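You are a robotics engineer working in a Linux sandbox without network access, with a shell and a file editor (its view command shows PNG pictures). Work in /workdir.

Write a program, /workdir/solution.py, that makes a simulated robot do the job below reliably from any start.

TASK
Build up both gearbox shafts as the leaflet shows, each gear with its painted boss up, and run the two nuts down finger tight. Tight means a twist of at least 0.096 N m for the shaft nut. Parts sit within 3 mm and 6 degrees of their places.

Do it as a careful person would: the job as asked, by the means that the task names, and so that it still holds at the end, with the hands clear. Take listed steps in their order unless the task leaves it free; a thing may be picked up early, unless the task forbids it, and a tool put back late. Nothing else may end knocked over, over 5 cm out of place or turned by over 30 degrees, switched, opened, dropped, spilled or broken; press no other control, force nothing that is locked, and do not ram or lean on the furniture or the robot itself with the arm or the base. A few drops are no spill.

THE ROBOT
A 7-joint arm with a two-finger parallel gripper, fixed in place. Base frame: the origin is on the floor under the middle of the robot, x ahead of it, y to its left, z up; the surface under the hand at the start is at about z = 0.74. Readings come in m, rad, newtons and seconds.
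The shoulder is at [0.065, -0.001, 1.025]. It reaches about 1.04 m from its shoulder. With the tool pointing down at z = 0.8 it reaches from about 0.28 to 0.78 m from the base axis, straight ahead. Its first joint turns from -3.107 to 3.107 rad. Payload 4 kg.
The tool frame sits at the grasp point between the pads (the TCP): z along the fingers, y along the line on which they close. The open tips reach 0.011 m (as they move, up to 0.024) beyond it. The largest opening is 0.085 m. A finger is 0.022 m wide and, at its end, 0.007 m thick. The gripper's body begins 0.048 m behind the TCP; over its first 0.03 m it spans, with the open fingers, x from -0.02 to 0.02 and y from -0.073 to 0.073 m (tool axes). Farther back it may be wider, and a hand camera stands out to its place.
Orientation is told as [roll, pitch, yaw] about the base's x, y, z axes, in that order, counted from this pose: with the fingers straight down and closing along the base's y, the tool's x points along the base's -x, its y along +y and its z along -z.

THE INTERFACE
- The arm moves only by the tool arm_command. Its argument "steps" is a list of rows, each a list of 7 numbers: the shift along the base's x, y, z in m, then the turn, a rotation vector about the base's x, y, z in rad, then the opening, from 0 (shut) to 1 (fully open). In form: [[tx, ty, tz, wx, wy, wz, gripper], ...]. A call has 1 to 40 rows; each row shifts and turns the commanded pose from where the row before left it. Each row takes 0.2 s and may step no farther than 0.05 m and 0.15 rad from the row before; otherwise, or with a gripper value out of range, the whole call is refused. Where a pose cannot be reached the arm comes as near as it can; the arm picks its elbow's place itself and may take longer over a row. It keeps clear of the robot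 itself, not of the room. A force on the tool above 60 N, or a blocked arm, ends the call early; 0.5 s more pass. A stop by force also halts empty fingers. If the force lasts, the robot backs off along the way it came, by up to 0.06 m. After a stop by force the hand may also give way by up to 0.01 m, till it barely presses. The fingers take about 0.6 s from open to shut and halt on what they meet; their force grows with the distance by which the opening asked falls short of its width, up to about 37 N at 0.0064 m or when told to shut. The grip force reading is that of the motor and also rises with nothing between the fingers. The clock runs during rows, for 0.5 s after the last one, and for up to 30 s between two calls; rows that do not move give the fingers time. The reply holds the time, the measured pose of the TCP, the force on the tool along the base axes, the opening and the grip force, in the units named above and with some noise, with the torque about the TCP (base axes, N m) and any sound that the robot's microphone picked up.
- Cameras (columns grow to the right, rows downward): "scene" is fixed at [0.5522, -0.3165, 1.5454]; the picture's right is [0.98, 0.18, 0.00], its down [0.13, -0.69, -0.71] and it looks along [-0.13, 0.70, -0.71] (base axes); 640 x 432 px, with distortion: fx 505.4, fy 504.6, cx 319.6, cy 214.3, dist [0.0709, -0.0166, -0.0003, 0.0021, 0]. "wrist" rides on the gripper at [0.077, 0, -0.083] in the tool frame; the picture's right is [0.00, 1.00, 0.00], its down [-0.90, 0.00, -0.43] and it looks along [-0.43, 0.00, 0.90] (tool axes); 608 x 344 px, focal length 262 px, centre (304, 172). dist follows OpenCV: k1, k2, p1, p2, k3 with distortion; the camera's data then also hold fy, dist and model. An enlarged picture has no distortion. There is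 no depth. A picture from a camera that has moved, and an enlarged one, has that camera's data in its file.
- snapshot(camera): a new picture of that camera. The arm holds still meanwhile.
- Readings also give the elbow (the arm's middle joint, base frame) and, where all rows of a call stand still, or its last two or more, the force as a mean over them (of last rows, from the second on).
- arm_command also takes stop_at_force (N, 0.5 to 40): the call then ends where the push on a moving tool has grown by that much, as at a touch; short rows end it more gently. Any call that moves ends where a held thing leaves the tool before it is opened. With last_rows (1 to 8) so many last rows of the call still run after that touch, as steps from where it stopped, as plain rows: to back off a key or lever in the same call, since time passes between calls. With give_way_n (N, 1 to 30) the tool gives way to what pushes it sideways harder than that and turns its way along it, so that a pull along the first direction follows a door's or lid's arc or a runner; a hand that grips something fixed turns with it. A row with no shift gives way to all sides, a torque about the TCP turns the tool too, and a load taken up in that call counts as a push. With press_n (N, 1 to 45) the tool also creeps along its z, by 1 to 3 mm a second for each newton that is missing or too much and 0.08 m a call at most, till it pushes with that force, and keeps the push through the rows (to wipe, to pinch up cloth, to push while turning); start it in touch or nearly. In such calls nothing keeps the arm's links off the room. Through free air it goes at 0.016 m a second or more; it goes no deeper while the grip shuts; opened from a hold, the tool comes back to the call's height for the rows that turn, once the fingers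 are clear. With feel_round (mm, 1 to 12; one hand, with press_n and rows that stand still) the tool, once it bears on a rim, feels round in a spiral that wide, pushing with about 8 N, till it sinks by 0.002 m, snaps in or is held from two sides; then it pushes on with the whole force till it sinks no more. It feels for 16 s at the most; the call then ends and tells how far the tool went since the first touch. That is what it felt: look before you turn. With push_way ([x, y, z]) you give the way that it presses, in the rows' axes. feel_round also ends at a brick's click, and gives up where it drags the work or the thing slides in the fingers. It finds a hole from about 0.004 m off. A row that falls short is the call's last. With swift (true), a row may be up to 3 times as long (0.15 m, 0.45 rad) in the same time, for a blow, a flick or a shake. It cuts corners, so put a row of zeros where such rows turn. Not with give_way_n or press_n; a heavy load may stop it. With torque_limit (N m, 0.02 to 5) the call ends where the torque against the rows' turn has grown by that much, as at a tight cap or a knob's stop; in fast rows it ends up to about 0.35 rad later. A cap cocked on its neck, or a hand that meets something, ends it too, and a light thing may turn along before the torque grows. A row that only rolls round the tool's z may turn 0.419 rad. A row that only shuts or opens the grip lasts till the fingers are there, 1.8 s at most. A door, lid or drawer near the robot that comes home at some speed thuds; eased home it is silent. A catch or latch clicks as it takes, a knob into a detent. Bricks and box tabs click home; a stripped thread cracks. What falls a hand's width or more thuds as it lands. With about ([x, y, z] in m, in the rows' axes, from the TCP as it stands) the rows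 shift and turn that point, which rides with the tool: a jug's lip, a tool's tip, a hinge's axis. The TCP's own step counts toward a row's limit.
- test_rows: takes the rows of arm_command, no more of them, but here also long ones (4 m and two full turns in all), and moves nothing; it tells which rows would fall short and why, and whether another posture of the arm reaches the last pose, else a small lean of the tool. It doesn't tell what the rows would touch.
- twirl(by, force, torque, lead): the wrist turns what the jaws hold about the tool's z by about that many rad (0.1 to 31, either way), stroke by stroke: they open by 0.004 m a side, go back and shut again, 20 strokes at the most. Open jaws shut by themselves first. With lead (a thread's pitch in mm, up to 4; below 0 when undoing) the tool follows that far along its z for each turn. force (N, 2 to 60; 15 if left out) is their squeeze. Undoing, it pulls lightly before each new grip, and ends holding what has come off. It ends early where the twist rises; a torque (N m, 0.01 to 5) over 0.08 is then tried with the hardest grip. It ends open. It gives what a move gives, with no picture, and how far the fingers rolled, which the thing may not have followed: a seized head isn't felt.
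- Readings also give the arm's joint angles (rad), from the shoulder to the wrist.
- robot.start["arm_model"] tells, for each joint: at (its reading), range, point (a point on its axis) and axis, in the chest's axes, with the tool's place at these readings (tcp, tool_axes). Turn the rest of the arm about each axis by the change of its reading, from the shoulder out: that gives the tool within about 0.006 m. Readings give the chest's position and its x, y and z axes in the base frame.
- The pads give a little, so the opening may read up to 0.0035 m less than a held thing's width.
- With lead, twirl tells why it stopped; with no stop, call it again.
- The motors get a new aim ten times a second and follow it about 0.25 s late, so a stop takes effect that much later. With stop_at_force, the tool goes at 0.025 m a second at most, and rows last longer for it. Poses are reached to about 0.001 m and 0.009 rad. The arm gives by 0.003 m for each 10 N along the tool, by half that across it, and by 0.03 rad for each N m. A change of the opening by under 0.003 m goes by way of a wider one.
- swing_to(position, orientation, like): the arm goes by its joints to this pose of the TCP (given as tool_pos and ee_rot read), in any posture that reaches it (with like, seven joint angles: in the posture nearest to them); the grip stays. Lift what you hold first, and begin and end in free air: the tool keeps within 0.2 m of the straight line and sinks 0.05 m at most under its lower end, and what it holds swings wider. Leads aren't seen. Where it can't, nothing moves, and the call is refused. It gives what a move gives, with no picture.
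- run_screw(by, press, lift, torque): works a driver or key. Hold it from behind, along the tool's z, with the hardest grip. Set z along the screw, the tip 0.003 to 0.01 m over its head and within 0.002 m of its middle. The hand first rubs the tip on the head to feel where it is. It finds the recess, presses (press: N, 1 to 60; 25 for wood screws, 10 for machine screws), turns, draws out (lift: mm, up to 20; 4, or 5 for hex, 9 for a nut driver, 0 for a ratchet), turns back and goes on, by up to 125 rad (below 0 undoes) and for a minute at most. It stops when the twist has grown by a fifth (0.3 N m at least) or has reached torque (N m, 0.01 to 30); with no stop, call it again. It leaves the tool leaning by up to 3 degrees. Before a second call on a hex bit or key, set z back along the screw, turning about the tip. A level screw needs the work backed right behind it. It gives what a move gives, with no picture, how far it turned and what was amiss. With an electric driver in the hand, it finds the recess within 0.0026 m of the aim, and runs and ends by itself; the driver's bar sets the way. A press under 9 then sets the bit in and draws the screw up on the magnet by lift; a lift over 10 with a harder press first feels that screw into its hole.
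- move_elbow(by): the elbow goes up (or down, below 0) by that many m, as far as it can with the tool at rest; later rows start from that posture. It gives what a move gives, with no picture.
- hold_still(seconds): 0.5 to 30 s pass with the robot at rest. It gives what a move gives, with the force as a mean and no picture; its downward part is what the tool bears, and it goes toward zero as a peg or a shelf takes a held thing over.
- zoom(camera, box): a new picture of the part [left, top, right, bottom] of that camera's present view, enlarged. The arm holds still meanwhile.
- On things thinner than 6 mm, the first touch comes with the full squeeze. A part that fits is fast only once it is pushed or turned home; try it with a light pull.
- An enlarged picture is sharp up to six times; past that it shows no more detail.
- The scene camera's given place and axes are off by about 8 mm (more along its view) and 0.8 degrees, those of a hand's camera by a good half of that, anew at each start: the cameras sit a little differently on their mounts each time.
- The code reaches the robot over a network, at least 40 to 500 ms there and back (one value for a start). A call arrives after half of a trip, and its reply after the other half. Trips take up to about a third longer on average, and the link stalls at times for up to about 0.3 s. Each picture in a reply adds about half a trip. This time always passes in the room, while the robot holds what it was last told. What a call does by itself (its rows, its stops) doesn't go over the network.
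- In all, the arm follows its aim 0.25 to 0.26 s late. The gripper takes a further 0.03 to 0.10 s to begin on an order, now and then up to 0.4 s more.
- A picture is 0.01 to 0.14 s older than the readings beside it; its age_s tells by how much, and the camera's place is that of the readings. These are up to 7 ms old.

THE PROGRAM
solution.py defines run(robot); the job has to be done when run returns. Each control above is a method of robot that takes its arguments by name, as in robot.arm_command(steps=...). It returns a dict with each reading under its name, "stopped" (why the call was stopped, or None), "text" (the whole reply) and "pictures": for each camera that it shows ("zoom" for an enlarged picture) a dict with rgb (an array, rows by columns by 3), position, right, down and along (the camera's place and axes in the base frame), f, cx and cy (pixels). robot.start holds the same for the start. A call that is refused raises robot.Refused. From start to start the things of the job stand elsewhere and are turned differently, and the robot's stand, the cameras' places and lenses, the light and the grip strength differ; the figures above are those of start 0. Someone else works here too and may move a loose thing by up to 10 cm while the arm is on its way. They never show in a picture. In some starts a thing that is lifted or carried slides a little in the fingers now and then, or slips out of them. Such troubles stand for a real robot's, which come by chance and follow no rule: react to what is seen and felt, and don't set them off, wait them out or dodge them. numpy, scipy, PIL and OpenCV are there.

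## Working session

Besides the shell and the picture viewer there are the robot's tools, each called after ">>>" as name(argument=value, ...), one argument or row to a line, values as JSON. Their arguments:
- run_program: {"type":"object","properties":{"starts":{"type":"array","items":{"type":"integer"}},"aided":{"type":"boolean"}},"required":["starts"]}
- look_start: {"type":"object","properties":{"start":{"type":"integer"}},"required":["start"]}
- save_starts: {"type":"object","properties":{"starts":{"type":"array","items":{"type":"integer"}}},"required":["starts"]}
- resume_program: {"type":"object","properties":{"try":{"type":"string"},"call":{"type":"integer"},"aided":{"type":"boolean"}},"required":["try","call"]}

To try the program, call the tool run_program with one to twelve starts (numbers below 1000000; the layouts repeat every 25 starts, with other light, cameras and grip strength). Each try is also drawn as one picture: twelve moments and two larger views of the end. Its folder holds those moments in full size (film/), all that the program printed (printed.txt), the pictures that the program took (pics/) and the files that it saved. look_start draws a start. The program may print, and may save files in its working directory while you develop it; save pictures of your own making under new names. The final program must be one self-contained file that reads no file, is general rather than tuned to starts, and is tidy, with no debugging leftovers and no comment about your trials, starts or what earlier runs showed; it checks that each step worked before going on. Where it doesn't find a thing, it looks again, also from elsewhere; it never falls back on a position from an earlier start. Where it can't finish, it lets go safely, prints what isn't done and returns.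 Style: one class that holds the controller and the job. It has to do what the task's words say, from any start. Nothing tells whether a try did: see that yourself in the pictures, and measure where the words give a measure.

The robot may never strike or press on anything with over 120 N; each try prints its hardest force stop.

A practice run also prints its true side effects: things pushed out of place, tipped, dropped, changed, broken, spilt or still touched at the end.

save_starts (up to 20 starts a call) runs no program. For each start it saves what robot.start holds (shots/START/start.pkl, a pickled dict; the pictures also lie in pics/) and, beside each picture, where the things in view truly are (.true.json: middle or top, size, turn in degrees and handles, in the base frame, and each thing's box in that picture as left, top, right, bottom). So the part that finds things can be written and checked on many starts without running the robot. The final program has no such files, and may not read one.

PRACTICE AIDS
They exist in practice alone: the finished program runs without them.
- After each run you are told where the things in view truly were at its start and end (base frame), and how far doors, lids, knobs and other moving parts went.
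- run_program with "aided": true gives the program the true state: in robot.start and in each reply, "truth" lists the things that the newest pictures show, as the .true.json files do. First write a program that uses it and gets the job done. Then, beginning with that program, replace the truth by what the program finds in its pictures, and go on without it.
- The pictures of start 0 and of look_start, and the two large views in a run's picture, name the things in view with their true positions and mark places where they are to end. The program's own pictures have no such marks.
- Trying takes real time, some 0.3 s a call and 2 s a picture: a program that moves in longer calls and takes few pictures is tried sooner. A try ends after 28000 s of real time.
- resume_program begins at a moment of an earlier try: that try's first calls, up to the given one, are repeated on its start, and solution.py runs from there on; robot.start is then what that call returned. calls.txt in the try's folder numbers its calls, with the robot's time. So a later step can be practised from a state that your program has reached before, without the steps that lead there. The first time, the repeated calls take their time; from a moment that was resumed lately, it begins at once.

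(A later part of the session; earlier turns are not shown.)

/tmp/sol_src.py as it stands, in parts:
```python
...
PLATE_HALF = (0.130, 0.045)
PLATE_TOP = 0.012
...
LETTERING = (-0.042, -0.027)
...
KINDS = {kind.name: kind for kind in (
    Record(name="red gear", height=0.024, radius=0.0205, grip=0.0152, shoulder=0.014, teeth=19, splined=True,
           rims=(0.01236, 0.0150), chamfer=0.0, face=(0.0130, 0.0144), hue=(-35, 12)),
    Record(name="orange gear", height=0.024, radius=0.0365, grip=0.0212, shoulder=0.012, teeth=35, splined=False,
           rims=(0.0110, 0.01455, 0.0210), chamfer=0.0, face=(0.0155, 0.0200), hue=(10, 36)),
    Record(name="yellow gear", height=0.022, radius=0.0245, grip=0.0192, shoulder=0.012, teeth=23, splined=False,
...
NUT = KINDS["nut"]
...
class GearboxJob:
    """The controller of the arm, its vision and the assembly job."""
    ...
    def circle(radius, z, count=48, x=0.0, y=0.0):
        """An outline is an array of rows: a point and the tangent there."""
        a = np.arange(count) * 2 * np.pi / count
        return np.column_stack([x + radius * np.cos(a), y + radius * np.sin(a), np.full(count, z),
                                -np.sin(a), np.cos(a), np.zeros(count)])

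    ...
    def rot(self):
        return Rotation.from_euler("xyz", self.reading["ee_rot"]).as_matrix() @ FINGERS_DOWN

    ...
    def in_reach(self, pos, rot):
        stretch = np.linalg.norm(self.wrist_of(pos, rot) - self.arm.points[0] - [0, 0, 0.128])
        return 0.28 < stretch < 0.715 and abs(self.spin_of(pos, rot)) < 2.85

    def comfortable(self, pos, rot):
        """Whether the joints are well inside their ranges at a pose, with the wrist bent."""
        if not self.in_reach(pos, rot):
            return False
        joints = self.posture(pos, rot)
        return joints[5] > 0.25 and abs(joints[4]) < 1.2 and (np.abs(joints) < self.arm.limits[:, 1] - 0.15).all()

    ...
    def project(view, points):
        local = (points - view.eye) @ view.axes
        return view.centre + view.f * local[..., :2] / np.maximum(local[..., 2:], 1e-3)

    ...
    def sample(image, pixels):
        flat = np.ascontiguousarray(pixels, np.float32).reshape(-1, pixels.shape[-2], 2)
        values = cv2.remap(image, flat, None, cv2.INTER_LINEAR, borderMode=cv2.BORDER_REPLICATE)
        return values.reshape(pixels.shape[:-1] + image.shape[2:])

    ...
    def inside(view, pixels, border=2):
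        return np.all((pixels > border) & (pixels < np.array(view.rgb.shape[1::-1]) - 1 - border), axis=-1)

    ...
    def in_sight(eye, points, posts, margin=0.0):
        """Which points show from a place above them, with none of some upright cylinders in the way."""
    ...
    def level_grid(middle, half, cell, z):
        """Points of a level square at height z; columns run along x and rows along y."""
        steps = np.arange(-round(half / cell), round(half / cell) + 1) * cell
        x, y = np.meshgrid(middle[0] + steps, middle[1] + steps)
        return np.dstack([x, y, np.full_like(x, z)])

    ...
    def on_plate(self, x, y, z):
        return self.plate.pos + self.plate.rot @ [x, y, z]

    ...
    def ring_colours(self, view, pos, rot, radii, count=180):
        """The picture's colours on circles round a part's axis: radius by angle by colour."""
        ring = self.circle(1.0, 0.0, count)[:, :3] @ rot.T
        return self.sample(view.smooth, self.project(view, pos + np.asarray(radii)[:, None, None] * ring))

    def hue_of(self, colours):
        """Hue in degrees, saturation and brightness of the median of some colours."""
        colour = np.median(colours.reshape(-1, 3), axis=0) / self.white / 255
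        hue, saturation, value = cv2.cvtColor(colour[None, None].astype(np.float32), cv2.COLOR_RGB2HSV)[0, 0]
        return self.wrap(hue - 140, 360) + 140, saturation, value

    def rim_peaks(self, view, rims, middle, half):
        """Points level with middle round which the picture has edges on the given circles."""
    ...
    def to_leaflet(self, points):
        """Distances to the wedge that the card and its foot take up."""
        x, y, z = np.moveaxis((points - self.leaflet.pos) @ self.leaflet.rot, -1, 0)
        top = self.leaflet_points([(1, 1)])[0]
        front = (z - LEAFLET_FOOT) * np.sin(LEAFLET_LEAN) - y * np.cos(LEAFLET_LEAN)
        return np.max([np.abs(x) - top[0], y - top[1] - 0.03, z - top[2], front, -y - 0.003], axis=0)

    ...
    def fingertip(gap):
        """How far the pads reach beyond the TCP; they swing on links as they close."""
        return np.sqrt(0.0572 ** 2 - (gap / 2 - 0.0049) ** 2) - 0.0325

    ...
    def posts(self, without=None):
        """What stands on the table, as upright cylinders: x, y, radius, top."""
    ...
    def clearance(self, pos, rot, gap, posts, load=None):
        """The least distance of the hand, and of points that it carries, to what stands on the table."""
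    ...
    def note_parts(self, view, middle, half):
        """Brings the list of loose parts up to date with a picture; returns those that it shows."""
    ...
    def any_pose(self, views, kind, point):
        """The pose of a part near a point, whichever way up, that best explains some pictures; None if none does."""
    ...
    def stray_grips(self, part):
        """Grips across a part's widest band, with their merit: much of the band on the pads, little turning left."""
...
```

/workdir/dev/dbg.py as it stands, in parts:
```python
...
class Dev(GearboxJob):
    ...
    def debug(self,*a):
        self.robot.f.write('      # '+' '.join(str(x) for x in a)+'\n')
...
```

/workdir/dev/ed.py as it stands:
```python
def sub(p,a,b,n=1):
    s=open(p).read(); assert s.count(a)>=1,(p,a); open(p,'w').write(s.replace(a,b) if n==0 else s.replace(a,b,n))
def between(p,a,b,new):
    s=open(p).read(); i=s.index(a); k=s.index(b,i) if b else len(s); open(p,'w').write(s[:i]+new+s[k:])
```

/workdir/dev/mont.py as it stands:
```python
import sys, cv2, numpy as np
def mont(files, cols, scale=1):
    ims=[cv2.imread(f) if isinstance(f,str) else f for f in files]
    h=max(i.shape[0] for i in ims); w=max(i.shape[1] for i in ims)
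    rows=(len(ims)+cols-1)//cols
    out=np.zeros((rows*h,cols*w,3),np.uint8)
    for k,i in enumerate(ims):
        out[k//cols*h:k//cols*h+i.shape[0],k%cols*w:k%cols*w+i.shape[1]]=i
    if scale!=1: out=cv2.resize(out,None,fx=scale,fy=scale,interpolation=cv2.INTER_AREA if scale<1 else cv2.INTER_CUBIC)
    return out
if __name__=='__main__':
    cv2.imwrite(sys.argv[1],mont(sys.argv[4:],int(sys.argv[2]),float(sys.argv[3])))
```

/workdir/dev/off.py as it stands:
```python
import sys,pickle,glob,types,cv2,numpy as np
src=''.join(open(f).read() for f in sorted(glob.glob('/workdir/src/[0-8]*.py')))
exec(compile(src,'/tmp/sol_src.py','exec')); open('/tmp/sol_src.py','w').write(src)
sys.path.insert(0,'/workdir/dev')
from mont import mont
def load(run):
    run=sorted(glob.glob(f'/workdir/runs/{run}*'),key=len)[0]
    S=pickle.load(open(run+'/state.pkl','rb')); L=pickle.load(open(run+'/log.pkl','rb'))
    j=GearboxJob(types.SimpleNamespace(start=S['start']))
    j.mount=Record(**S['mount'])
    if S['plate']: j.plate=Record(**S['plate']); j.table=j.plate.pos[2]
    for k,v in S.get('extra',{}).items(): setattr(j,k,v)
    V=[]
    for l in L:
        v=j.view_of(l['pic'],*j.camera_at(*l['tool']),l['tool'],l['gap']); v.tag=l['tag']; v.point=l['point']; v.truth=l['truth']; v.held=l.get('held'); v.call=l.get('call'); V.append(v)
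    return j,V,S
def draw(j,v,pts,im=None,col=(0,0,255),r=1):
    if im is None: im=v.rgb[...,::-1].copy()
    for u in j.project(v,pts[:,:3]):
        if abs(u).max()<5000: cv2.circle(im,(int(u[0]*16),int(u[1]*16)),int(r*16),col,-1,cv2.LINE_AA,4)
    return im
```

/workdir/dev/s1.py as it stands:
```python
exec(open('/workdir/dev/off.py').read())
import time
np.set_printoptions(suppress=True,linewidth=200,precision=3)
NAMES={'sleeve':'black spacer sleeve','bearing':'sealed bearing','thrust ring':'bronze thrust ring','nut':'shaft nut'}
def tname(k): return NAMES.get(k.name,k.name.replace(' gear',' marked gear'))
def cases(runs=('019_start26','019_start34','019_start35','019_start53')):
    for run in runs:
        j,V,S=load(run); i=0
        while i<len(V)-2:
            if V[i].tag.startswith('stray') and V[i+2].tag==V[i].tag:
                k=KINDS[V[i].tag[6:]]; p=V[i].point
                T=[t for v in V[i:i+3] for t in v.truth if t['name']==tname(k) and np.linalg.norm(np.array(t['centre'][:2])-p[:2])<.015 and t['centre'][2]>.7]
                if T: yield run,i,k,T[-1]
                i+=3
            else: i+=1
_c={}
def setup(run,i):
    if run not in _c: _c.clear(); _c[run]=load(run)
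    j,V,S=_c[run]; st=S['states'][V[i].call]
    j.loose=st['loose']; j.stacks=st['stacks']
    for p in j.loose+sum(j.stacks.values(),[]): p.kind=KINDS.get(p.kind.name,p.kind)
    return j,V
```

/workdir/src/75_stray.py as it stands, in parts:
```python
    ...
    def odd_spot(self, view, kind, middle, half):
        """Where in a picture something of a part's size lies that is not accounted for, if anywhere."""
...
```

>>> run_program(
  starts=[54,55,56,57],
  aided=true,
)

```text
start 54: the program ran to its end; ended at 1335 s after 595 calls; force stops 0; side effects: gs ring was dropped, not set down; gs green was dropped, not set down; gs bearing1 was dropped, not set down; gs yellow was dropped, not set down; picture: runs/020_start54/film.png
truly, at the start (base frame, m): red marked gear middle [0.227, 0.348, 0.752], turned 76.0 degrees; black spacer sleeve middle [0.277, 0.304, 0.748], turned -68.0 degrees; yellow marked gear middle [0.322, 0.441, 0.751], turned 90.0 degrees; blue marked gear middle [0.228, 0.515, 0.751], turned 53.0 degrees; sealed bearing middle [0.313, 0.581, 0.746], turned -88.0 degrees; orange marked gear middle [0.46, 0.156, 0.752], turned 107.0 degrees; black spacer sleeve middle [0.665, 0.215, 0.748], turned -50.0 degrees; green marked gear middle [0.728, 0.349, 0.752], turned -119.0 degrees; bronze thrust ring middle [0.724, 0.123, 0.745], turned -172.0 degrees; purple marked gear middle [0.344, 0.246, 0.751], turned 130.0 degrees; sealed bearing middle [0.636, -0.089, 0.746], turned -159.0 degrees; shaft nut middle [0.379, 0.512, 0.747], turned 145.0 degrees; shaft nut middle [0.588, 0.374, 0.747], turned -53.0 degrees
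truly, at the end (base frame, m): red marked gear middle [0.453, 0.346, 0.788], turned 75.0 degrees; black spacer sleeve middle [0.453, 0.347, 0.808], turned -89.0 degrees; yellow marked gear middle [0.453, 0.347, 0.827], turned 64.0 degrees; blue marked gear middle [0.452, 0.346, 0.849], turned 15.0 degrees; sealed bearing middle [0.453, 0.347, 0.866], turned -103.0 degrees; orange marked gear middle [0.546, 0.253, 0.788], turned 120.0 degrees; green marked gear middle [0.546, 0.253, 0.828], turned -105.0 degrees; purple marked gear middle [0.546, 0.253, 0.861], turned 135.0 degrees; sealed bearing middle [0.546, 0.252, 0.878], turned -139.0 degrees; shaft nut middle [0.546, 0.253, 0.893], turned -116.0 degrees; shaft nut middle [0.453, 0.346, 0.881], turned 78.0 degrees; leaflet middle [0.614, 0.637, 0.873], turned -47.0 degrees
nut O Setback: the nut is no longer where it was
nut O Setback: the nut cannot be reached
nut O Both shafts are built up and both nuts are finger tight.
clock 1334.8 calls 595

start 55: the program ran to its end; ended at 1370 s after 614 calls; force stops 0; side effects: gs bearing1 was dropped, not set down; gs yellow was dropped, not set down; gs bearing0 was dropped, not set down; picture: runs/020_start55/film.png
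truly, at the start (base frame, m): red marked gear middle [0.156, 0.45, 0.752], turned -155.0 degrees; black spacer sleeve middle [0.238, 0.583, 0.748], turned -112.0 degrees; yellow marked gear middle [0.396, 0.651, 0.751], turned 40.0 degrees; blue marked gear middle [0.247, 0.412, 0.751], turned 65.0 degrees; sealed bearing middle [0.504, 0.121, 0.746], turned -90.0 degrees; orange marked gear middle [0.375, 0.238, 0.752], turned -43.0 degrees; black spacer sleeve middle [0.555, 0.434, 0.748], turned -78.0 degrees; green marked gear middle [0.787, 0.334, 0.752], turned 113.0 degrees; bronze thrust ring middle [0.583, 0.228, 0.745], turned 114.0 degrees; purple marked gear middle [0.636, 0.339, 0.751], turned -19.0 degrees; sealed bearing middle [0.428, 0.327, 0.746], turned -17.0 degrees; shaft nut middle [0.233, 0.515, 0.747], turned 11.0 degrees; shaft nut middle [0.336, 0.563, 0.747], turned -46.0 degrees
truly, at the end (base frame, m): red marked gear middle [0.417, 0.452, 0.788], turned -165.0 degrees; yellow marked gear middle [0.418, 0.453, 0.827], turned 31.0 degrees; blue marked gear middle [0.418, 0.453, 0.849], turned 74.0 degrees; sealed bearing middle [0.51, 0.359, 0.878], turned -75.0 degrees; orange marked gear middle [0.511, 0.359, 0.788], turned -30.0 degrees; green marked gear middle [0.511, 0.359, 0.828], turned 133.0 degrees; purple marked gear middle [0.511, 0.359, 0.861], turned 15.0 degrees; sealed bearing middle [0.418, 0.453, 0.866], turned -93.0 degrees; shaft nut middle [0.233, 0.515, 0.747], turned 11.0 degrees; shaft nut middle [0.382, 0.495, 0.759], turned 46.0 degrees; leaflet middle [0.528, 0.761, 0.873], turned -46.0 degrees
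nut I Setback: the nut lies where it cannot be gripped
nut I Setback: the nut lies where it cannot be gripped
nut I Setback: the nut lies where it cannot be gripped
nut I Setback: the nut lies where it cannot be gripped
nut I Setback: the nut lies where it cannot be gripped
nut I Setback: the nut lies where it cannot be gripped
nut I Setback: the nut lies where it cannot be gripped
nut I Setback: the nut lies where it cannot be gripped
nut I Setback: the nut lies where it cannot be gripped
nut I Setback: the nut lies where it cannot be gripped
nut I Setback: the nut lies where it cannot be gripped
nut I Setback: the nut lies where it cannot be gripped
nut I Setback: the nut lies where it cannot be gripped
nut I Not done: nut on the INPUT shaft; nut on the OUTPUT shaft
clock 1370.1 calls 614

start 56: the program ran to its end; ended at 2698 s after 1046 calls; force stops 0; side effects: gs green was dropped, not set down; gs orange was dropped, not set down; gs bearing0 was dropped, not set down; gs ring was dropped, not set down; picture: runs/020_start56/film.png
truly, at the start (base frame, m): red marked gear middle [0.114, 0.583, 0.752], turned 112.0 degrees; black spacer sleeve middle [0.215, 0.322, 0.748], turned 163.0 degrees; yellow marked gear middle [0.407, 0.554, 0.751], turned 167.0 degrees; blue marked gear middle [0.29, 0.371, 0.751], turned -146.0 degrees; sealed bearing middle [0.412, 0.175, 0.746], turned -48.0 degrees; orange marked gear middle [0.526, 0.032, 0.752], turned -99.0 degrees; black spacer sleeve middle [0.578, 0.388, 0.748], turned 175.0 degrees; green marked gear middle [0.601, 0.21, 0.752], turned 124.0 degrees; bronze thrust ring middle [0.823, 0.307, 0.745], turned -107.0 degrees; purple marked gear middle [0.37, 0.294, 0.751],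 turned 70.0 degrees; sealed bearing middle [0.714, 0.396, 0.746], turned 3.0 degrees; shaft nut middle [0.176, 0.523, 0.747], turned -157.0 degrees; shaft nut middle [0.273, 0.289, 0.747], turned -108.0 degrees
truly, at the end (base frame, m): red marked gear middle [0.346, 0.452, 0.788], turned -165.0 degrees; yellow marked gear middle [0.347, 0.452, 0.827], turned 151.0 degrees; blue marked gear middle [0.346, 0.453, 0.849], turned -165.0 degrees; sealed bearing middle [0.364, 0.423, 0.773], turned -20.0 degrees; orange marked gear middle [0.44, 0.359, 0.788], turned -57.0 degrees; green marked gear middle [0.44, 0.359, 0.828], turned 136.0 degrees; purple marked gear middle [0.44, 0.359, 0.861], turned 135.0 degrees; sealed bearing middle [0.347, 0.453, 0.866], turned 18.0 degrees; shaft nut middle [0.176, 0.523, 0.747], turned -157.0 degrees; shaft nut middle [0.273, 0.289, 0.747], turned -108.0 degrees
red gear I Setback: the red gear is no longer where it was
bearing O Setback: the bearing lies where it cannot be gripped
bearing O Setback: the bearing lies where it cannot be gripped
bearing O Setback: the bearing lies where it cannot be gripped
bearing O Setback: the bearing lies where it cannot be gripped
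bearing O Setback: the bearing lies where it cannot be gripped
bearing O Setback: the bearing lies where it cannot be gripped
bearing O Setback: the bearing lies where it cannot be gripped
bearing O Setback: the bearing lies where it cannot be gripped
bearing O Setback: the bearing lies where it cannot be gripped
bearing O Setback: the bearing lies where it cannot be gripped
bearing O Setback: the bearing lies where it cannot be gripped
bearing O Setback: the bearing lies where it cannot be gripped
bearing O Setback: the bearing lies where it cannot be gripped
bearing O Setback: the bearing lies where it cannot be gripped
bearing O Not done: bearing on the OUTPUT shaft; nut on the INPUT shaft; nut on the OUTPUT shaft
clock 2697.7 calls 1046

start 57: the program ran to its end; ended at 1144 s after 497 calls; force stops 0; side effects: none; picture: runs/020_start57/film.png
truly, at the start (base frame, m): red marked gear middle [0.709, 0.202, 0.752], turned -143.0 degrees; black spacer sleeve middle [0.714, 0.093, 0.748], turned -164.0 degrees; yellow marked gear middle [0.625, 0.242, 0.751], turned 167.0 degrees; blue marked gear middle [0.544, 0.429, 0.751], turned 144.0 degrees; sealed bearing middle [0.451, 0.219, 0.746], turned 78.0 degrees; orange marked gear middle [0.757, 0.013, 0.752], turned 69.0 degrees; black spacer sleeve middle [0.513, -0.128, 0.748], turned -90.0 degrees; green marked gear middle [0.496, -0.23, 0.752], turned 57.0 degrees; bronze thrust ring middle [0.688, -0.256, 0.745], turned -26.0 degrees; purple marked gear middle [0.725, -0.375, 0.751], turned 73.0 degrees; sealed bearing middle [0.834, -0.076, 0.746], turned 107.0 degrees; shaft nut middle [0.464, 0.134, 0.747], turned -129.0 degrees; shaft nut middle [0.676, -0.173, 0.747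], turned -28.0 degrees
truly, at the end (base frame, m): red marked gear middle [0.615, 0.125, 0.788], turned -150.0 degrees; black spacer sleeve middle [0.616, 0.125, 0.808], turned -166.0 degrees; yellow marked gear middle [0.615, 0.125, 0.827], turned 127.0 degrees; blue marked gear middle [0.615, 0.125, 0.849], turned 90.0 degrees; sealed bearing middle [0.615, 0.125, 0.866], turned -79.0 degrees; orange marked gear middle [0.615, -0.007, 0.788], turned 76.0 degrees; green marked gear middle [0.615, -0.007, 0.828], turned 90.0 degrees; bronze thrust ring middle [0.615, -0.007, 0.845], turned -27.0 degrees; purple marked gear middle [0.615, -0.007, 0.861], turned 89.0 degrees; sealed bearing middle [0.615, -0.007, 0.878], turned 104.0 degrees; shaft nut middle [0.615, 0.125, 0.881], turned -11.0 degrees; shaft nut middle [0.615, -0.007, 0.893], turned 96.0 degrees
nut O Both shafts are built up and both nuts are finger tight.
clock 1143.8 calls 497
```

```bash
cd /workdir && for s in 54 55 56 57; do echo == $s; grep -h "# DROP\|# pose\|# grip\|# put down\|# odd\|STRAIGHT\|# PRINT" runs/020_start$s/trace.txt | grep -v "not in the fingers" | cut -c8-110 | awk '!s[$0]++' | head -32; done
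```

```text
== 54
 DROP [-0.228 -0.159  0.201]
 DROP [-0.16  -0.155  0.201]
 DROP [ 0.066 -0.001  0.214]
 odd sleeve 0.19 [ 0.101 -0.146  0.   ]
 odd sleeve 0.58 [-0.225  0.008  0.   ]
 pose sleeve 0.16 [0.3308 0.4665 0.764 ] [-0.237 -0.001  0.024] tilt 80.0
 odd sleeve 0.68 [-0.231 -0.255  0.   ]
 pose sleeve 0.22 [0.1469 0.2948 0.7485] [-0.246 -0.253  0.009] tilt 64.0
 odd sleeve 0.5 [-0.091 -0.25   0.   ]
 pose sleeve 0.31 [0.2869 0.1745 0.7661] [-0.061 -0.239  0.026] tilt 75.0
 DROP [-0.093 -0.004  0.206]
 DROP [0.082 0.047 0.24 ]
 DROP [0.066 0.001 0.208]
 DROP [-0.066 -0.002  0.206]
 DROP [-0.073 -0.147  0.2  ]
 DROP [ 0.372 -0.181  0.2  ]
 DROP [-0.005  0.094  0.2  ]
 PRINT Setback: the nut is no longer where it was
 DROP [-0.048 -0.013  0.206]
 PRINT Setback: the nut cannot be reached
 odd nut 0.65 [-0.082 -0.069  0.   ]
 pose nut 0.46 [0.3968 0.3141 0.7525] [-0.083 -0.062  0.013] tilt 92.0
 grip -0.72 lean 0.83 slant 0.81
 put down [-0.1 -0.1  0. ] lean 0.51 tilt 0.3
 PRINT Both shafts are built up and both nuts are finger tight.
== 55
 DROP [-0.248 -0.186  0.18 ]
 DROP [0.046 0.084 0.2  ]
 DROP [-0.287 -0.033  0.195]
 DROP [-0.213  0.098  0.2  ]
 DROP [-0.16  -0.153  0.178]
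 DROP [ 0.004 -0.056  0.199]
 DROP [ 0.167 -0.111  0.203]
 DROP [-0.1    0.004  0.2  ]
 odd nut 0.83 [-0.122 -0.001  0.   ]
 pose nut 0.42 [0.3819 0.4954 0.76  ] [-0.121  0.006  0.02 ] tilt 2.0
 PRINT Setback: the nut lies where it cannot be gripped
 odd nut 0.85 [-0.112  0.006  0.   ]
 pose nut 0.45 [0.3818 0.4947 0.7593] [-0.121  0.005  0.019] tilt 1.0
 odd nut 0.84 [-0.112  0.004  0.   ]
 pose nut 0.4 [0.3818 0.4953 0.7601] [-0.121  0.005  0.02 ] tilt 2.0
 odd nut 0.85 [-0.114  0.006  0.   ]
 pose nut 0.45 [0.3818 0.495  0.7601] [-0.121  0.005  0.02 ] tilt 1.0
 odd nut 0.85 [-0.112  0.004  0.   ]
 pose nut 0.42 [0.3813 0.4949 0.7595] [-0.122  0.005  0.02 ] tilt 1.0
 odd nut 0.86 [-0.113  0.005  0.   ]
 pose nut 0.41 [0.3813 0.4946 0.7595] [-0.121  0.004  0.02 ] tilt 1.0
 pose nut 0.43 [0.3815 0.4948 0.7599] [-0.121  0.005  0.02 ] tilt 1.0
 odd nut 0.86 [-0.112  0.004  0.   ]
 pose nut 0.43 [0.3818 0.4953 0.7601] [-0.121  0.005  0.02 ] tilt 3.0
 pose nut 0.46 [0.3816 0.4948 0.7599] [-0.121  0.005  0.02 ] tilt 1.0
 odd nut 0.83 [-0.114  0.004  0.   ]
 pose nut 0.43 [0.3817 0.4949 0.7599] [-0.121  0.005  0.02 ] tilt 1.0
 pose nut 0.41 [0.3814 0.4952 0.7601] [-0.122  0.005  0.02 ] tilt 2.0
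 odd nut 0.83 [-0.114  0.006  0.   ]
 pose nut 0.44 [0.3817 0.495  0.7601] [-0.121  0.005  0.02 ] tilt 1.0
 odd nut 0.86 [-0.114  0.006  0.   ]
 pose nut 0.43 [0.3814 0.4949 0.7593] [-0.121  0.005  0.019] tilt 2.0
== 56
 PRINT Setback: the red gear is no longer where it was
 odd red gear 0.51 [-0.377 -0.009  0.   ]
 pose red gear 0.4 [0.1212 0.6749 0.7531] [-0.383 -0.001  0.013] tilt 1.0
 grip 0.04 lean 0.0 slant 0.01
 put down [-0.34  0.    0.  ] lean 0.01 tilt 0.01
 DROP [-0.341 -0.001  0.198]
 DROP [ 0.17  -0.062  0.213]
 odd sleeve 0.47 [-0.067 -0.189  0.   ]
 pose sleeve 0.56 [0.2147 0.3227 0.7483] [-0.068 -0.185  0.008] tilt 1.0
 grip 0.04 lean 0.0 slant 0.03
 put down [-0.12 -0.14  0.  ] lean 0.03 tilt 0.0
 DROP [-0.12  -0.142  0.2  ]
 DROP [0.078 0.02  0.211]
 odd sleeve 0.2 [ 0.119 -0.128  0.   ]
 odd sleeve 0.59 [-0.214  0.027  0.   ]
 pose sleeve 0.07 [0.253  0.5766 0.7674] [-0.22   0.022  0.027] tilt 62.0
 odd sleeve 0.33 [-0.355 -0.374  0.   ]
 odd sleeve 0.42 [-0.263 -0.252  0.   ]
 pose sleeve 0.22 [0.0299 0.4052 0.7558] [-0.257 -0.257  0.016] tilt 61.0
 odd sleeve 0.6 [-0.175 -0.046  0.   ]
 pose sleeve 0.23 [0.2691 0.4882 0.7515] [-0.146 -0.029  0.012] tilt 64.0
 odd sleeve 0.63 [0.351 0.21  0.   ]
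 pose sleeve 0.43 [0.7894 0.3046 0.7544] [0.352 0.208 0.014] tilt 89.0
 grip -0.31 lean 0.93 slant 0.66
 put down [0.32 0.12 0.  ] lean 0.36 tilt 0.3
 DROP [0.148 0.004 0.212]
 DROP [0.289 0.16  0.204]
 DROP [-0.067 -0.002  0.206]
 DROP [0.066 0.002 0.219]
 DROP [-0.064  0.001  0.195]
 odd bearing 0.31 [-0.02  -0.009  0.   ]
 odd bearing 0.21 [0.114 0.138 0.   ]
== 57
 DROP [-0.066  0.     0.211]
 DROP [0.046 0.107 0.215]
 DROP [ 0.188 -0.102  0.2  ]
 DROP [-0.184  0.01   0.177]
 DROP [-0.066 -0.     0.195]
 DROP [0.133 0.209 0.199]
 DROP [-0.073 -0.119  0.2  ]
 DROP [0.231 0.06  0.2  ]
 PRINT Both shafts are built up and both nuts are finger tight.
```

```bash
cd /workdir && python3 - <<'E'
exec(open('dev/off.py').read())
ims=[]
for s in (55,56):
    j,V,S=load(f'020_start{s}'); print(len(V))
    ims+=[v.rgb[...,::-1].copy() for v in V[-4:]]
cv2.imwrite('dev/m.png',mont(ims,4,0.75))
E
```

```text
174
339
```

View /workdir/dev/m.png

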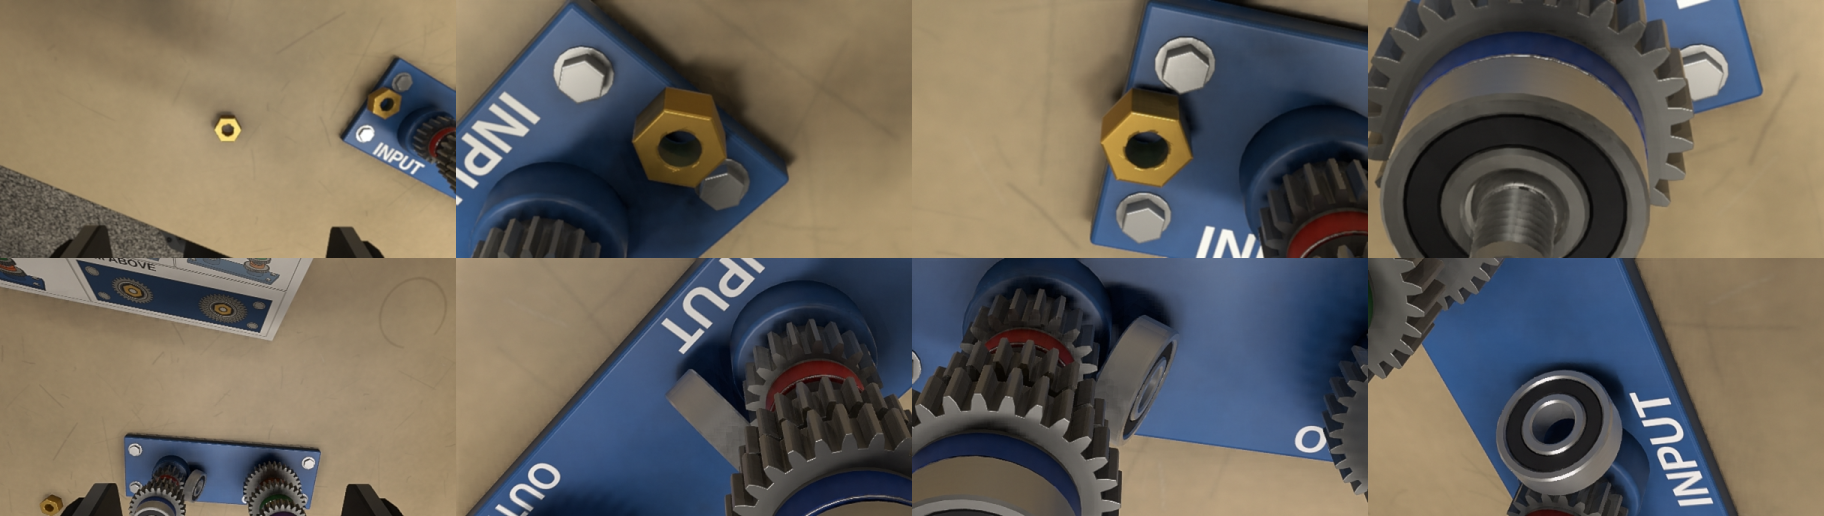

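```bash
cd /workdir && cat > dev/s7.py <<'E'
exec(open('/workdir/dev/s1.py').read())
def dbg(self,*a): self.msg=a
GearboxJob.debug=dbg
import os
if not os.path.exists('/tmp/nogrip.pkl'):
    out=[]
    for run,i,k in (('020_start55',-3,'nut'),('020_start56',-3,'bearing'),('019_start26',76,'bearing'),('019_start53',59,'thrust ring')):
        j,V,S=load(run); i%=len(V); j,V=setup(run,i)
        out.append((run,i,j.any_pose(V[i:i+3],KINDS[k],V[i].point)))
    pickle.dump(out,open('/tmp/nogrip.pkl','wb'))
for run,i,part in pickle.load(open('/tmp/nogrip.pkl','rb')):
    j,V=setup(run,i); k=part.kind=KINDS[part.kind.name]; posts=j.posts()
    print(run,k.name,(part.pos-j.plate.pos)@j.plate.rot,part.rot[:,2]@j.plate.rot)
    for m in (.012,.006):
        G=sorted(((j.clearance(pos,rot,2*k.radius+m,posts),me,pos,rot) for me,pos,rot,back in j.stray_grips(part) if j.in_reach(pos,rot)),key=lambda g:-g[0])
        print(m,len(G),[(round(c*1000,1),round(me,2),j.comfortable(p,r)) for c,me,p,r in G[:6]], (j.plate.rot.T@G[0][3]).T[1:].round(2).tolist())
E
python3 dev/s7.py
```

```text
020_start55 nut [-0.121  0.005  0.026] [0.006 0.028 1.   ]
0.012 3777 [(np.float64(0.9), np.float64(-0.39), np.True_), (np.float64(0.9), np.float64(-0.39), np.True_), (np.float64(0.9), np.float64(-0.5), np.True_), (np.float64(0.9), np.float64(-0.5), np.True_), (np.float64(0.8), np.float64(-0.5), np.True_), (np.float64(0.8), np.float64(-0.5), np.True_)] [[-0.07, 1.0, -0.03], [0.48, 0.01, -0.88]]
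0.006 3777 [(np.float64(1.2), np.float64(-0.41), np.True_), (np.float64(1.2), np.float64(-0.41), np.True_), (np.float64(1.1), np.float64(-0.52), np.True_), (np.float64(1.1), np.float64(-0.52), np.True_), (np.float64(0.9), np.float64(-0.61), np.True_), (np.float64(0.9), np.float64(-0.61), np.True_)] [[-0.56, 0.83, -0.02], [0.41, 0.25, -0.88]]
020_start56 bearing [-0.027 -0.01   0.037] [ 0.906 -0.171  0.387]
0.012 1762 [(np.float64(-1.0), np.float64(-0.65), np.True_), (np.float64(-2.1), np.float64(-0.74), np.True_), (np.float64(-2.3), np.float64(-0.63), np.False_), (np.float64(-2.9), np.float64(-0.45), np.False_), (np.float64(-3.5), np.float64(-0.58), np.False_), (np.float64(-3.5), np.float64(-0.42), np.False_)] [[0.08, 0.97, 0.24], [-0.18, 0.25, -0.95]]
0.006 1762 [(np.float64(-1.0), np.float64(-0.65), np.True_), (np.float64(-2.5), np.float64(-0.63), np.False_), (np.float64(-3.0), np.float64(-0.45), np.False_), (np.float64(-3.2), np.float64(-0.74), np.True_), (np.float64(-3.5), np.float64(-0.58), np.False_), (np.float64(-3.7), np.float64(-0.42), np.False_)] [[0.08, 0.97, 0.24], [-0.18, 0.25, -0.95]]
019_start26 bearing [0.11  0.071 0.013] [-0.009 -0.     1.   ]
0.012 1432 [(np.float64(3.0), np.float64(-0.38), np.True_), (np.float64(3.0), np.float64(-0.38), np.True_), (np.float64(2.4), np.float64(-0.39), np.True_), (np.float64(2.4), np.float64(-0.39), np.True_), (np.float64(1.9), np.float64(-0.38), np.True_), (np.float64(1.9), np.float64(-0.38), np.True_)] [[0.84, 0.54, 0.01], [0.17, -0.25, -0.96]]
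0.006 1432 [(np.float64(4.1), np.float64(-0.38), np.True_), (np.float64(4.1), np.float64(-0.38), np.True_), (np.float64(1.8), np.float64(-0.39), np.True_), (np.float64(1.8), np.float64(-0.39), np.True_), (np.float64(0.8), np.float64(-0.38), np.True_), (np.float64(0.8), np.float64(-0.38), np.True_)] [[0.84, 0.54, 0.01], [0.17, -0.25, -0.96]]
019_start53 thrust ring [0.129 0.004 0.023] [-0.032  0.017  0.999]
0.012 2971 [(np.float64(-1.1), np.float64(-0.26), np.True_), (np.float64(-1.1), np.float64(-0.26), np.True_), (np.float64(-1.4), np.float64(-0.44), np.False_), (np.float64(-1.4), np.float64(-0.44), np.False_), (np.float64(-1.6), np.float64(-0.27), np.True_), (np.float64(-1.6), np.float64(-0.27), np.True_)] [[0.85, 0.53, 0.02], [0.02, 0.01, -1.0]]
0.006 2971 [(np.float64(-0.5), np.float64(-0.44), np.False_), (np.float64(-0.5), np.float64(-0.44), np.False_), (np.float64(-1.0), np.float64(-0.26), np.True_), (np.float64(-1.0), np.float64(-0.26), np.True_), (np.float64(-1.6), np.float64(-0.24), np.True_), (np.float64(-1.6), np.float64(-0.24), np.True_)] [[0.96, 0.29, 0.03], [-0.15, 0.55, -0.83]]
```

```bash
cd /workdir && python3 - <<'E'
exec(open('dev/s1.py').read())
import re
ims=[]
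for s in (54,56):
    run=f'020_start{s}'; j,V,S=load(run); pic=None; seen=set()
    for l in open(f'runs/{run}/trace.txt'):
        m=re.search(r'pic (\d+)',l)
        if m: pic=int(m.group(1))
        m=re.search(r'# odd (\D+) ([\d.]+) \[(.*)\]',l)
        if m and float(m.group(2))>.38 and (m.group(1)!='bearing' or len(seen)<12):
            p=j.on_plate(*map(float,m.group(3).split())); seen.add(pic)
            im=draw(j,V[pic],j.circle(.03,0,40)[:,:3]+p); cv2.putText(im,f"{s} {pic} {m.group(1)} {m.group(2)}",(4,20),0,0.7,(0,255,255),2); ims.append(im)
print(len(ims))
cv2.imwrite('dev/m.png',mont(ims[:20],4,0.75))
E
```

```text
16
```

View /workdir/dev/m.png

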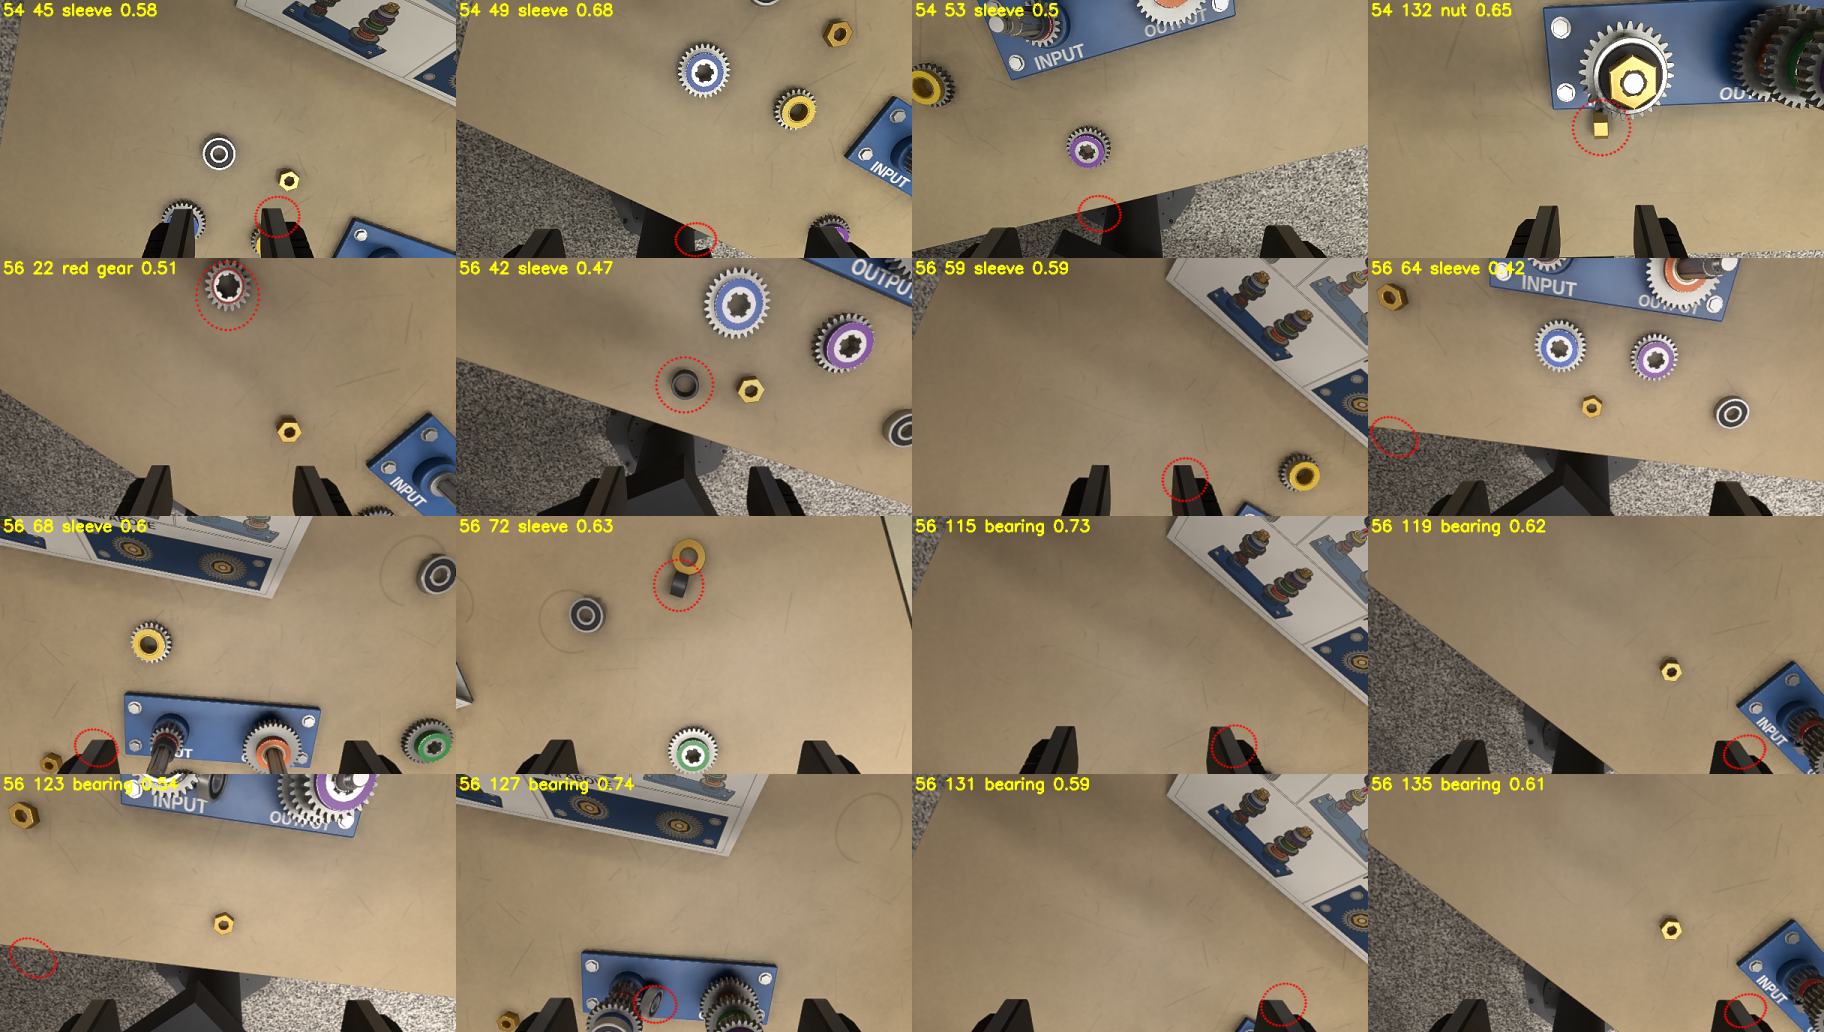

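```bash
cd /workdir && python3 - <<'E'
exec(open('dev/ed.py').read())
between('src/75_stray.py','    def odd_spot','    def solid_outline','''    def odd_spot(self, view, kind, middle, half):
        """Where on the table a picture shows something of a part's size that is not accounted for, if anywhere."""
        cell, (pos, rot) = 0.0015, view.tool
        grid = self.level_grid(middle, half, cell, self.table)
        pixels, sight = self.project(view, grid), (view.eye - grid) / (view.eye[2] - self.table)
        fingers = self.project(view, pos + rot @ [0.013, 0, self.fingertip(view.gap)])[1]
        seen = self.inside(view, pixels) & (pixels[..., 1] < fingers)
        red, green, blue = np.moveaxis(np.log(self.sample(view.smooth, pixels) / self.white + 4), 2, 0)
        tint, warm = np.dstack([(red - blue) / 0.17, (red - green) / 0.085, red / 0.9]), seen & (red > blue + 0.1)
        wood = seen & (np.abs(tint - np.median(tint[warm], axis=0)).max(2) < 1)
        top = cv2.convexHull(cv2.findNonZero(cv2.morphologyEx(np.uint8(wood), cv2.MORPH_OPEN, np.ones((9, 9)))))
        x, y, _ = np.moveaxis((grid + sight * PLATE_TOP - self.plate.pos) @ self.plate.rot, 2, 0)
        paint = (blue > red + 0.25) & (green > red + 0.1) & (blue < green + 0.7)
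        letters = (np.abs(x) < PLATE_HALF[0]) & (y > LETTERING[0]) & (y < LETTERING[1]) & (blue > np.median(blue[warm]))
        odd = (cv2.fillConvexPoly(np.zeros(seen.shape, np.uint8), top, 1) > 0) & ~(wood | paint | letters) \\
            & self.in_sight(view.eye, grid, self.posts(), 0.003) & (self.to_leaflet(grid) > 0.003)
        out = np.linalg.norm(self.level_grid((0, 0), kind.radius + 0.008, cell, 0), axis=2) - kind.radius
        area = cv2.filter2D(np.float32(cv2.medianBlur(np.uint8(odd), 3)), -1, np.clip((0.008 - out) / 0.012, 0, 1))
        peak = np.unravel_index(area.argmax(), area.shape)
        self.debug('odd', kind.name, round(area[peak] * cell ** 2 / (2 * kind.radius * kind.height), 2), ((grid[peak] - self.plate.pos) @ self.plate.rot).round(3))
        return grid[peak] + 0.018 * sight[peak] if area[peak] * cell ** 2 > kind.radius * kind.height else None

''')
E
cat > dev/s8.py <<'E'
exec(open('/workdir/dev/s1.py').read())
def dbg(self,*a): self.msg=a
GearboxJob.debug=dbg
out=[]
for run,i,k,t in cases():
    k=KINDS[k.name]; j,V=setup(run,i); p=j.odd_spot(V[i-1],k,V[i-1].point,.22)
    out.append(f"{k.name[:6]} {j.msg[2]:.2f}/{np.linalg.norm(p[:2]-t['centre'][:2])*1000 if p is not None else -1:.0f}")
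print(', '.join(out))
for run,i,k in (('020_start54',132,'nut'),('020_start56',42,'sleeve'),('020_start56',72,'sleeve'),('020_start56',127,'bearing'),('020_start55',170,'nut')):
    j,V=setup(run,i); k=KINDS[k]; j.loose=[p for p in j.loose if p.kind is not k or run[-2:]=='55']; j.odd_spot(V[i],k,V[i].point,.33); print(j.msg)
F=[]
for run in ('018_start8','018_start9','018_start10','018_start11','016_start28','016_start31','016_start32','020_start57'):
    j,V,S=load(run)
    for i,v in enumerate(V):
        if v.point is not None and 300<v.f<460 and v.eye[2]>1.0 and v.tag and v.held is None and v.point[2]<.78:
            j,V_=setup(run,i); j.note_parts(v,v.point,.22)
            j.odd_spot(v,NUT,v.point,.22); F.append((j.msg[2],run,i,j.on_plate(*j.msg[3])))
F.sort(key=lambda f:-f[0]); print(len(F),[round(f[0],2) for f in F[:40]])
ims=[]
for s,run,i,p in F[:12]:
    j,V=setup(run,i); im=draw(j,V[i],j.circle(.03,0,40)[:,:3]+p); cv2.putText(im,f"{run} {i} {s:.2f}",(4,20),0,0.7,(0,255,255),2); ims.append(im)
cv2.imwrite('/workdir/dev/m.png',mont(ims,4,0.75))
j,V=setup('020_start56',42); v=V[42]; k=KINDS['sleeve']
for s,p in j.rim_peaks(v,k.rims,np.array([*v.point[:2],j.table+k.height-k.chamfer]),.22):
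    print(s,p,j.hue_of(j.ring_colours(v,p,np.eye(3),np.linspace(*k.face,3))),j.hue_of(j.ring_colours(v,p,np.eye(3),k.radius+np.array([.008,.012]))),j.white)
E
python3 dev/s8.py
```

```text
yellow 1.67/1, green  0.73/2, thrust 2.30/3, purple 1.86/3, bearin 2.32/3, bearin 2.41/2, nut 0.10/-1, nut 1.39/2, red ge 1.30/2, orange 1.77/2, sleeve 1.33/1, sleeve 1.22/0, yellow 1.19/3, green  2.10/1, thrust 2.32/3, blue g 1.62/2, purple 1.89/3, bearin 2.41/2, bearin 2.18/3, nut 1.42/2, nut 0.53/110, red ge 1.22/3, orange 2.12/4, sleeve 1.04/2, yellow 1.49/5, green  2.06/4, thrust 1.90/1, blue g 1.56/4, purple 1.87/1, bearin 2.31/1, bearin 2.46/2, red ge 1.43/2, orange 1.80/4, sleeve 0.97/2, sleeve 1.08/1, yellow 1.56/1, green  1.35/5, thrust 2.20/5, blue g 1.47/4, purple 1.88/4, bearin 1.52/6
('odd', 'nut', np.float32(0.83), array([-0.084, -0.068,  0.   ]))
('odd', 'sleeve', np.float32(0.81), array([-0.066, -0.188,  0.   ]))
('odd', 'sleeve', np.float32(0.82), array([0.351, 0.21 , 0.   ]))
('odd', 'bearing', np.float32(1.28), array([0.066, 0.245, 0.   ]))
('odd', 'nut', np.float32(1.55), array([-0.115,  0.005,  0.   ]))
123 [np.float32(2.14), np.float32(2.09), np.float32(2.01), np.float32(1.73), np.float32(1.63), np.float32(1.54), np.float32(1.46), np.float32(1.38), np.float32(0.49), np.float32(0.37), np.float32(0.35), np.float32(0.33), np.float32(0.33), np.float32(0.31), np.float32(0.31), np.float32(0.3), np.float32(0.26), np.float32(0.26), np.float32(0.26), np.float32(0.26), np.float32(0.25), np.float32(0.25), np.float32(0.24), np.float32(0.24), np.float32(0.24), np.float32(0.24), np.float32(0.24), np.float32(0.24), np.float32(0.23), np.float32(0.23), np.float32(0.22), np.float32(0.22), np.float32(0.21), np.float32(0.2), np.float32(0.2), np.float32(0.2), np.float32(0.19), np.float32(0.18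), np.float32(0.18), np.float32(0.17)]
0.778479 [0.373 0.291 0.755] (np.float32(222.5037), np.float32(0.07942794), np.float32(0.9177078)) (np.float32(29.29129), np.float32(0.165133), np.float32(0.550566)) [1.053 1.004 0.944]
0.7222922 [0.272 0.292 0.755] (np.float32(44.32946), np.float32(0.34118527), np.float32(0.5336188)) (np.float32(37.204178), np.float32(0.19938567), np.float32(0.55746204)) [1.053 1.004 0.944]
0.8025129 [0.216 0.326 0.755] (np.float32(35.846222), np.float32(0.23908734), np.float32(0.17804658)) (np.float32(37.681854), np.float32(0.19316186), np.float32(0.53907233)) [1.053 1.004 0.944]
0.76084757 [0.29  0.37  0.755] (np.float32(221.83197), np.float32(0.0833943), np.float32(0.9215286)) (np.float32(222.75293), np.float32(0.113806054), np.float32(0.7398249)) [1.053 1.004 0.944]
```

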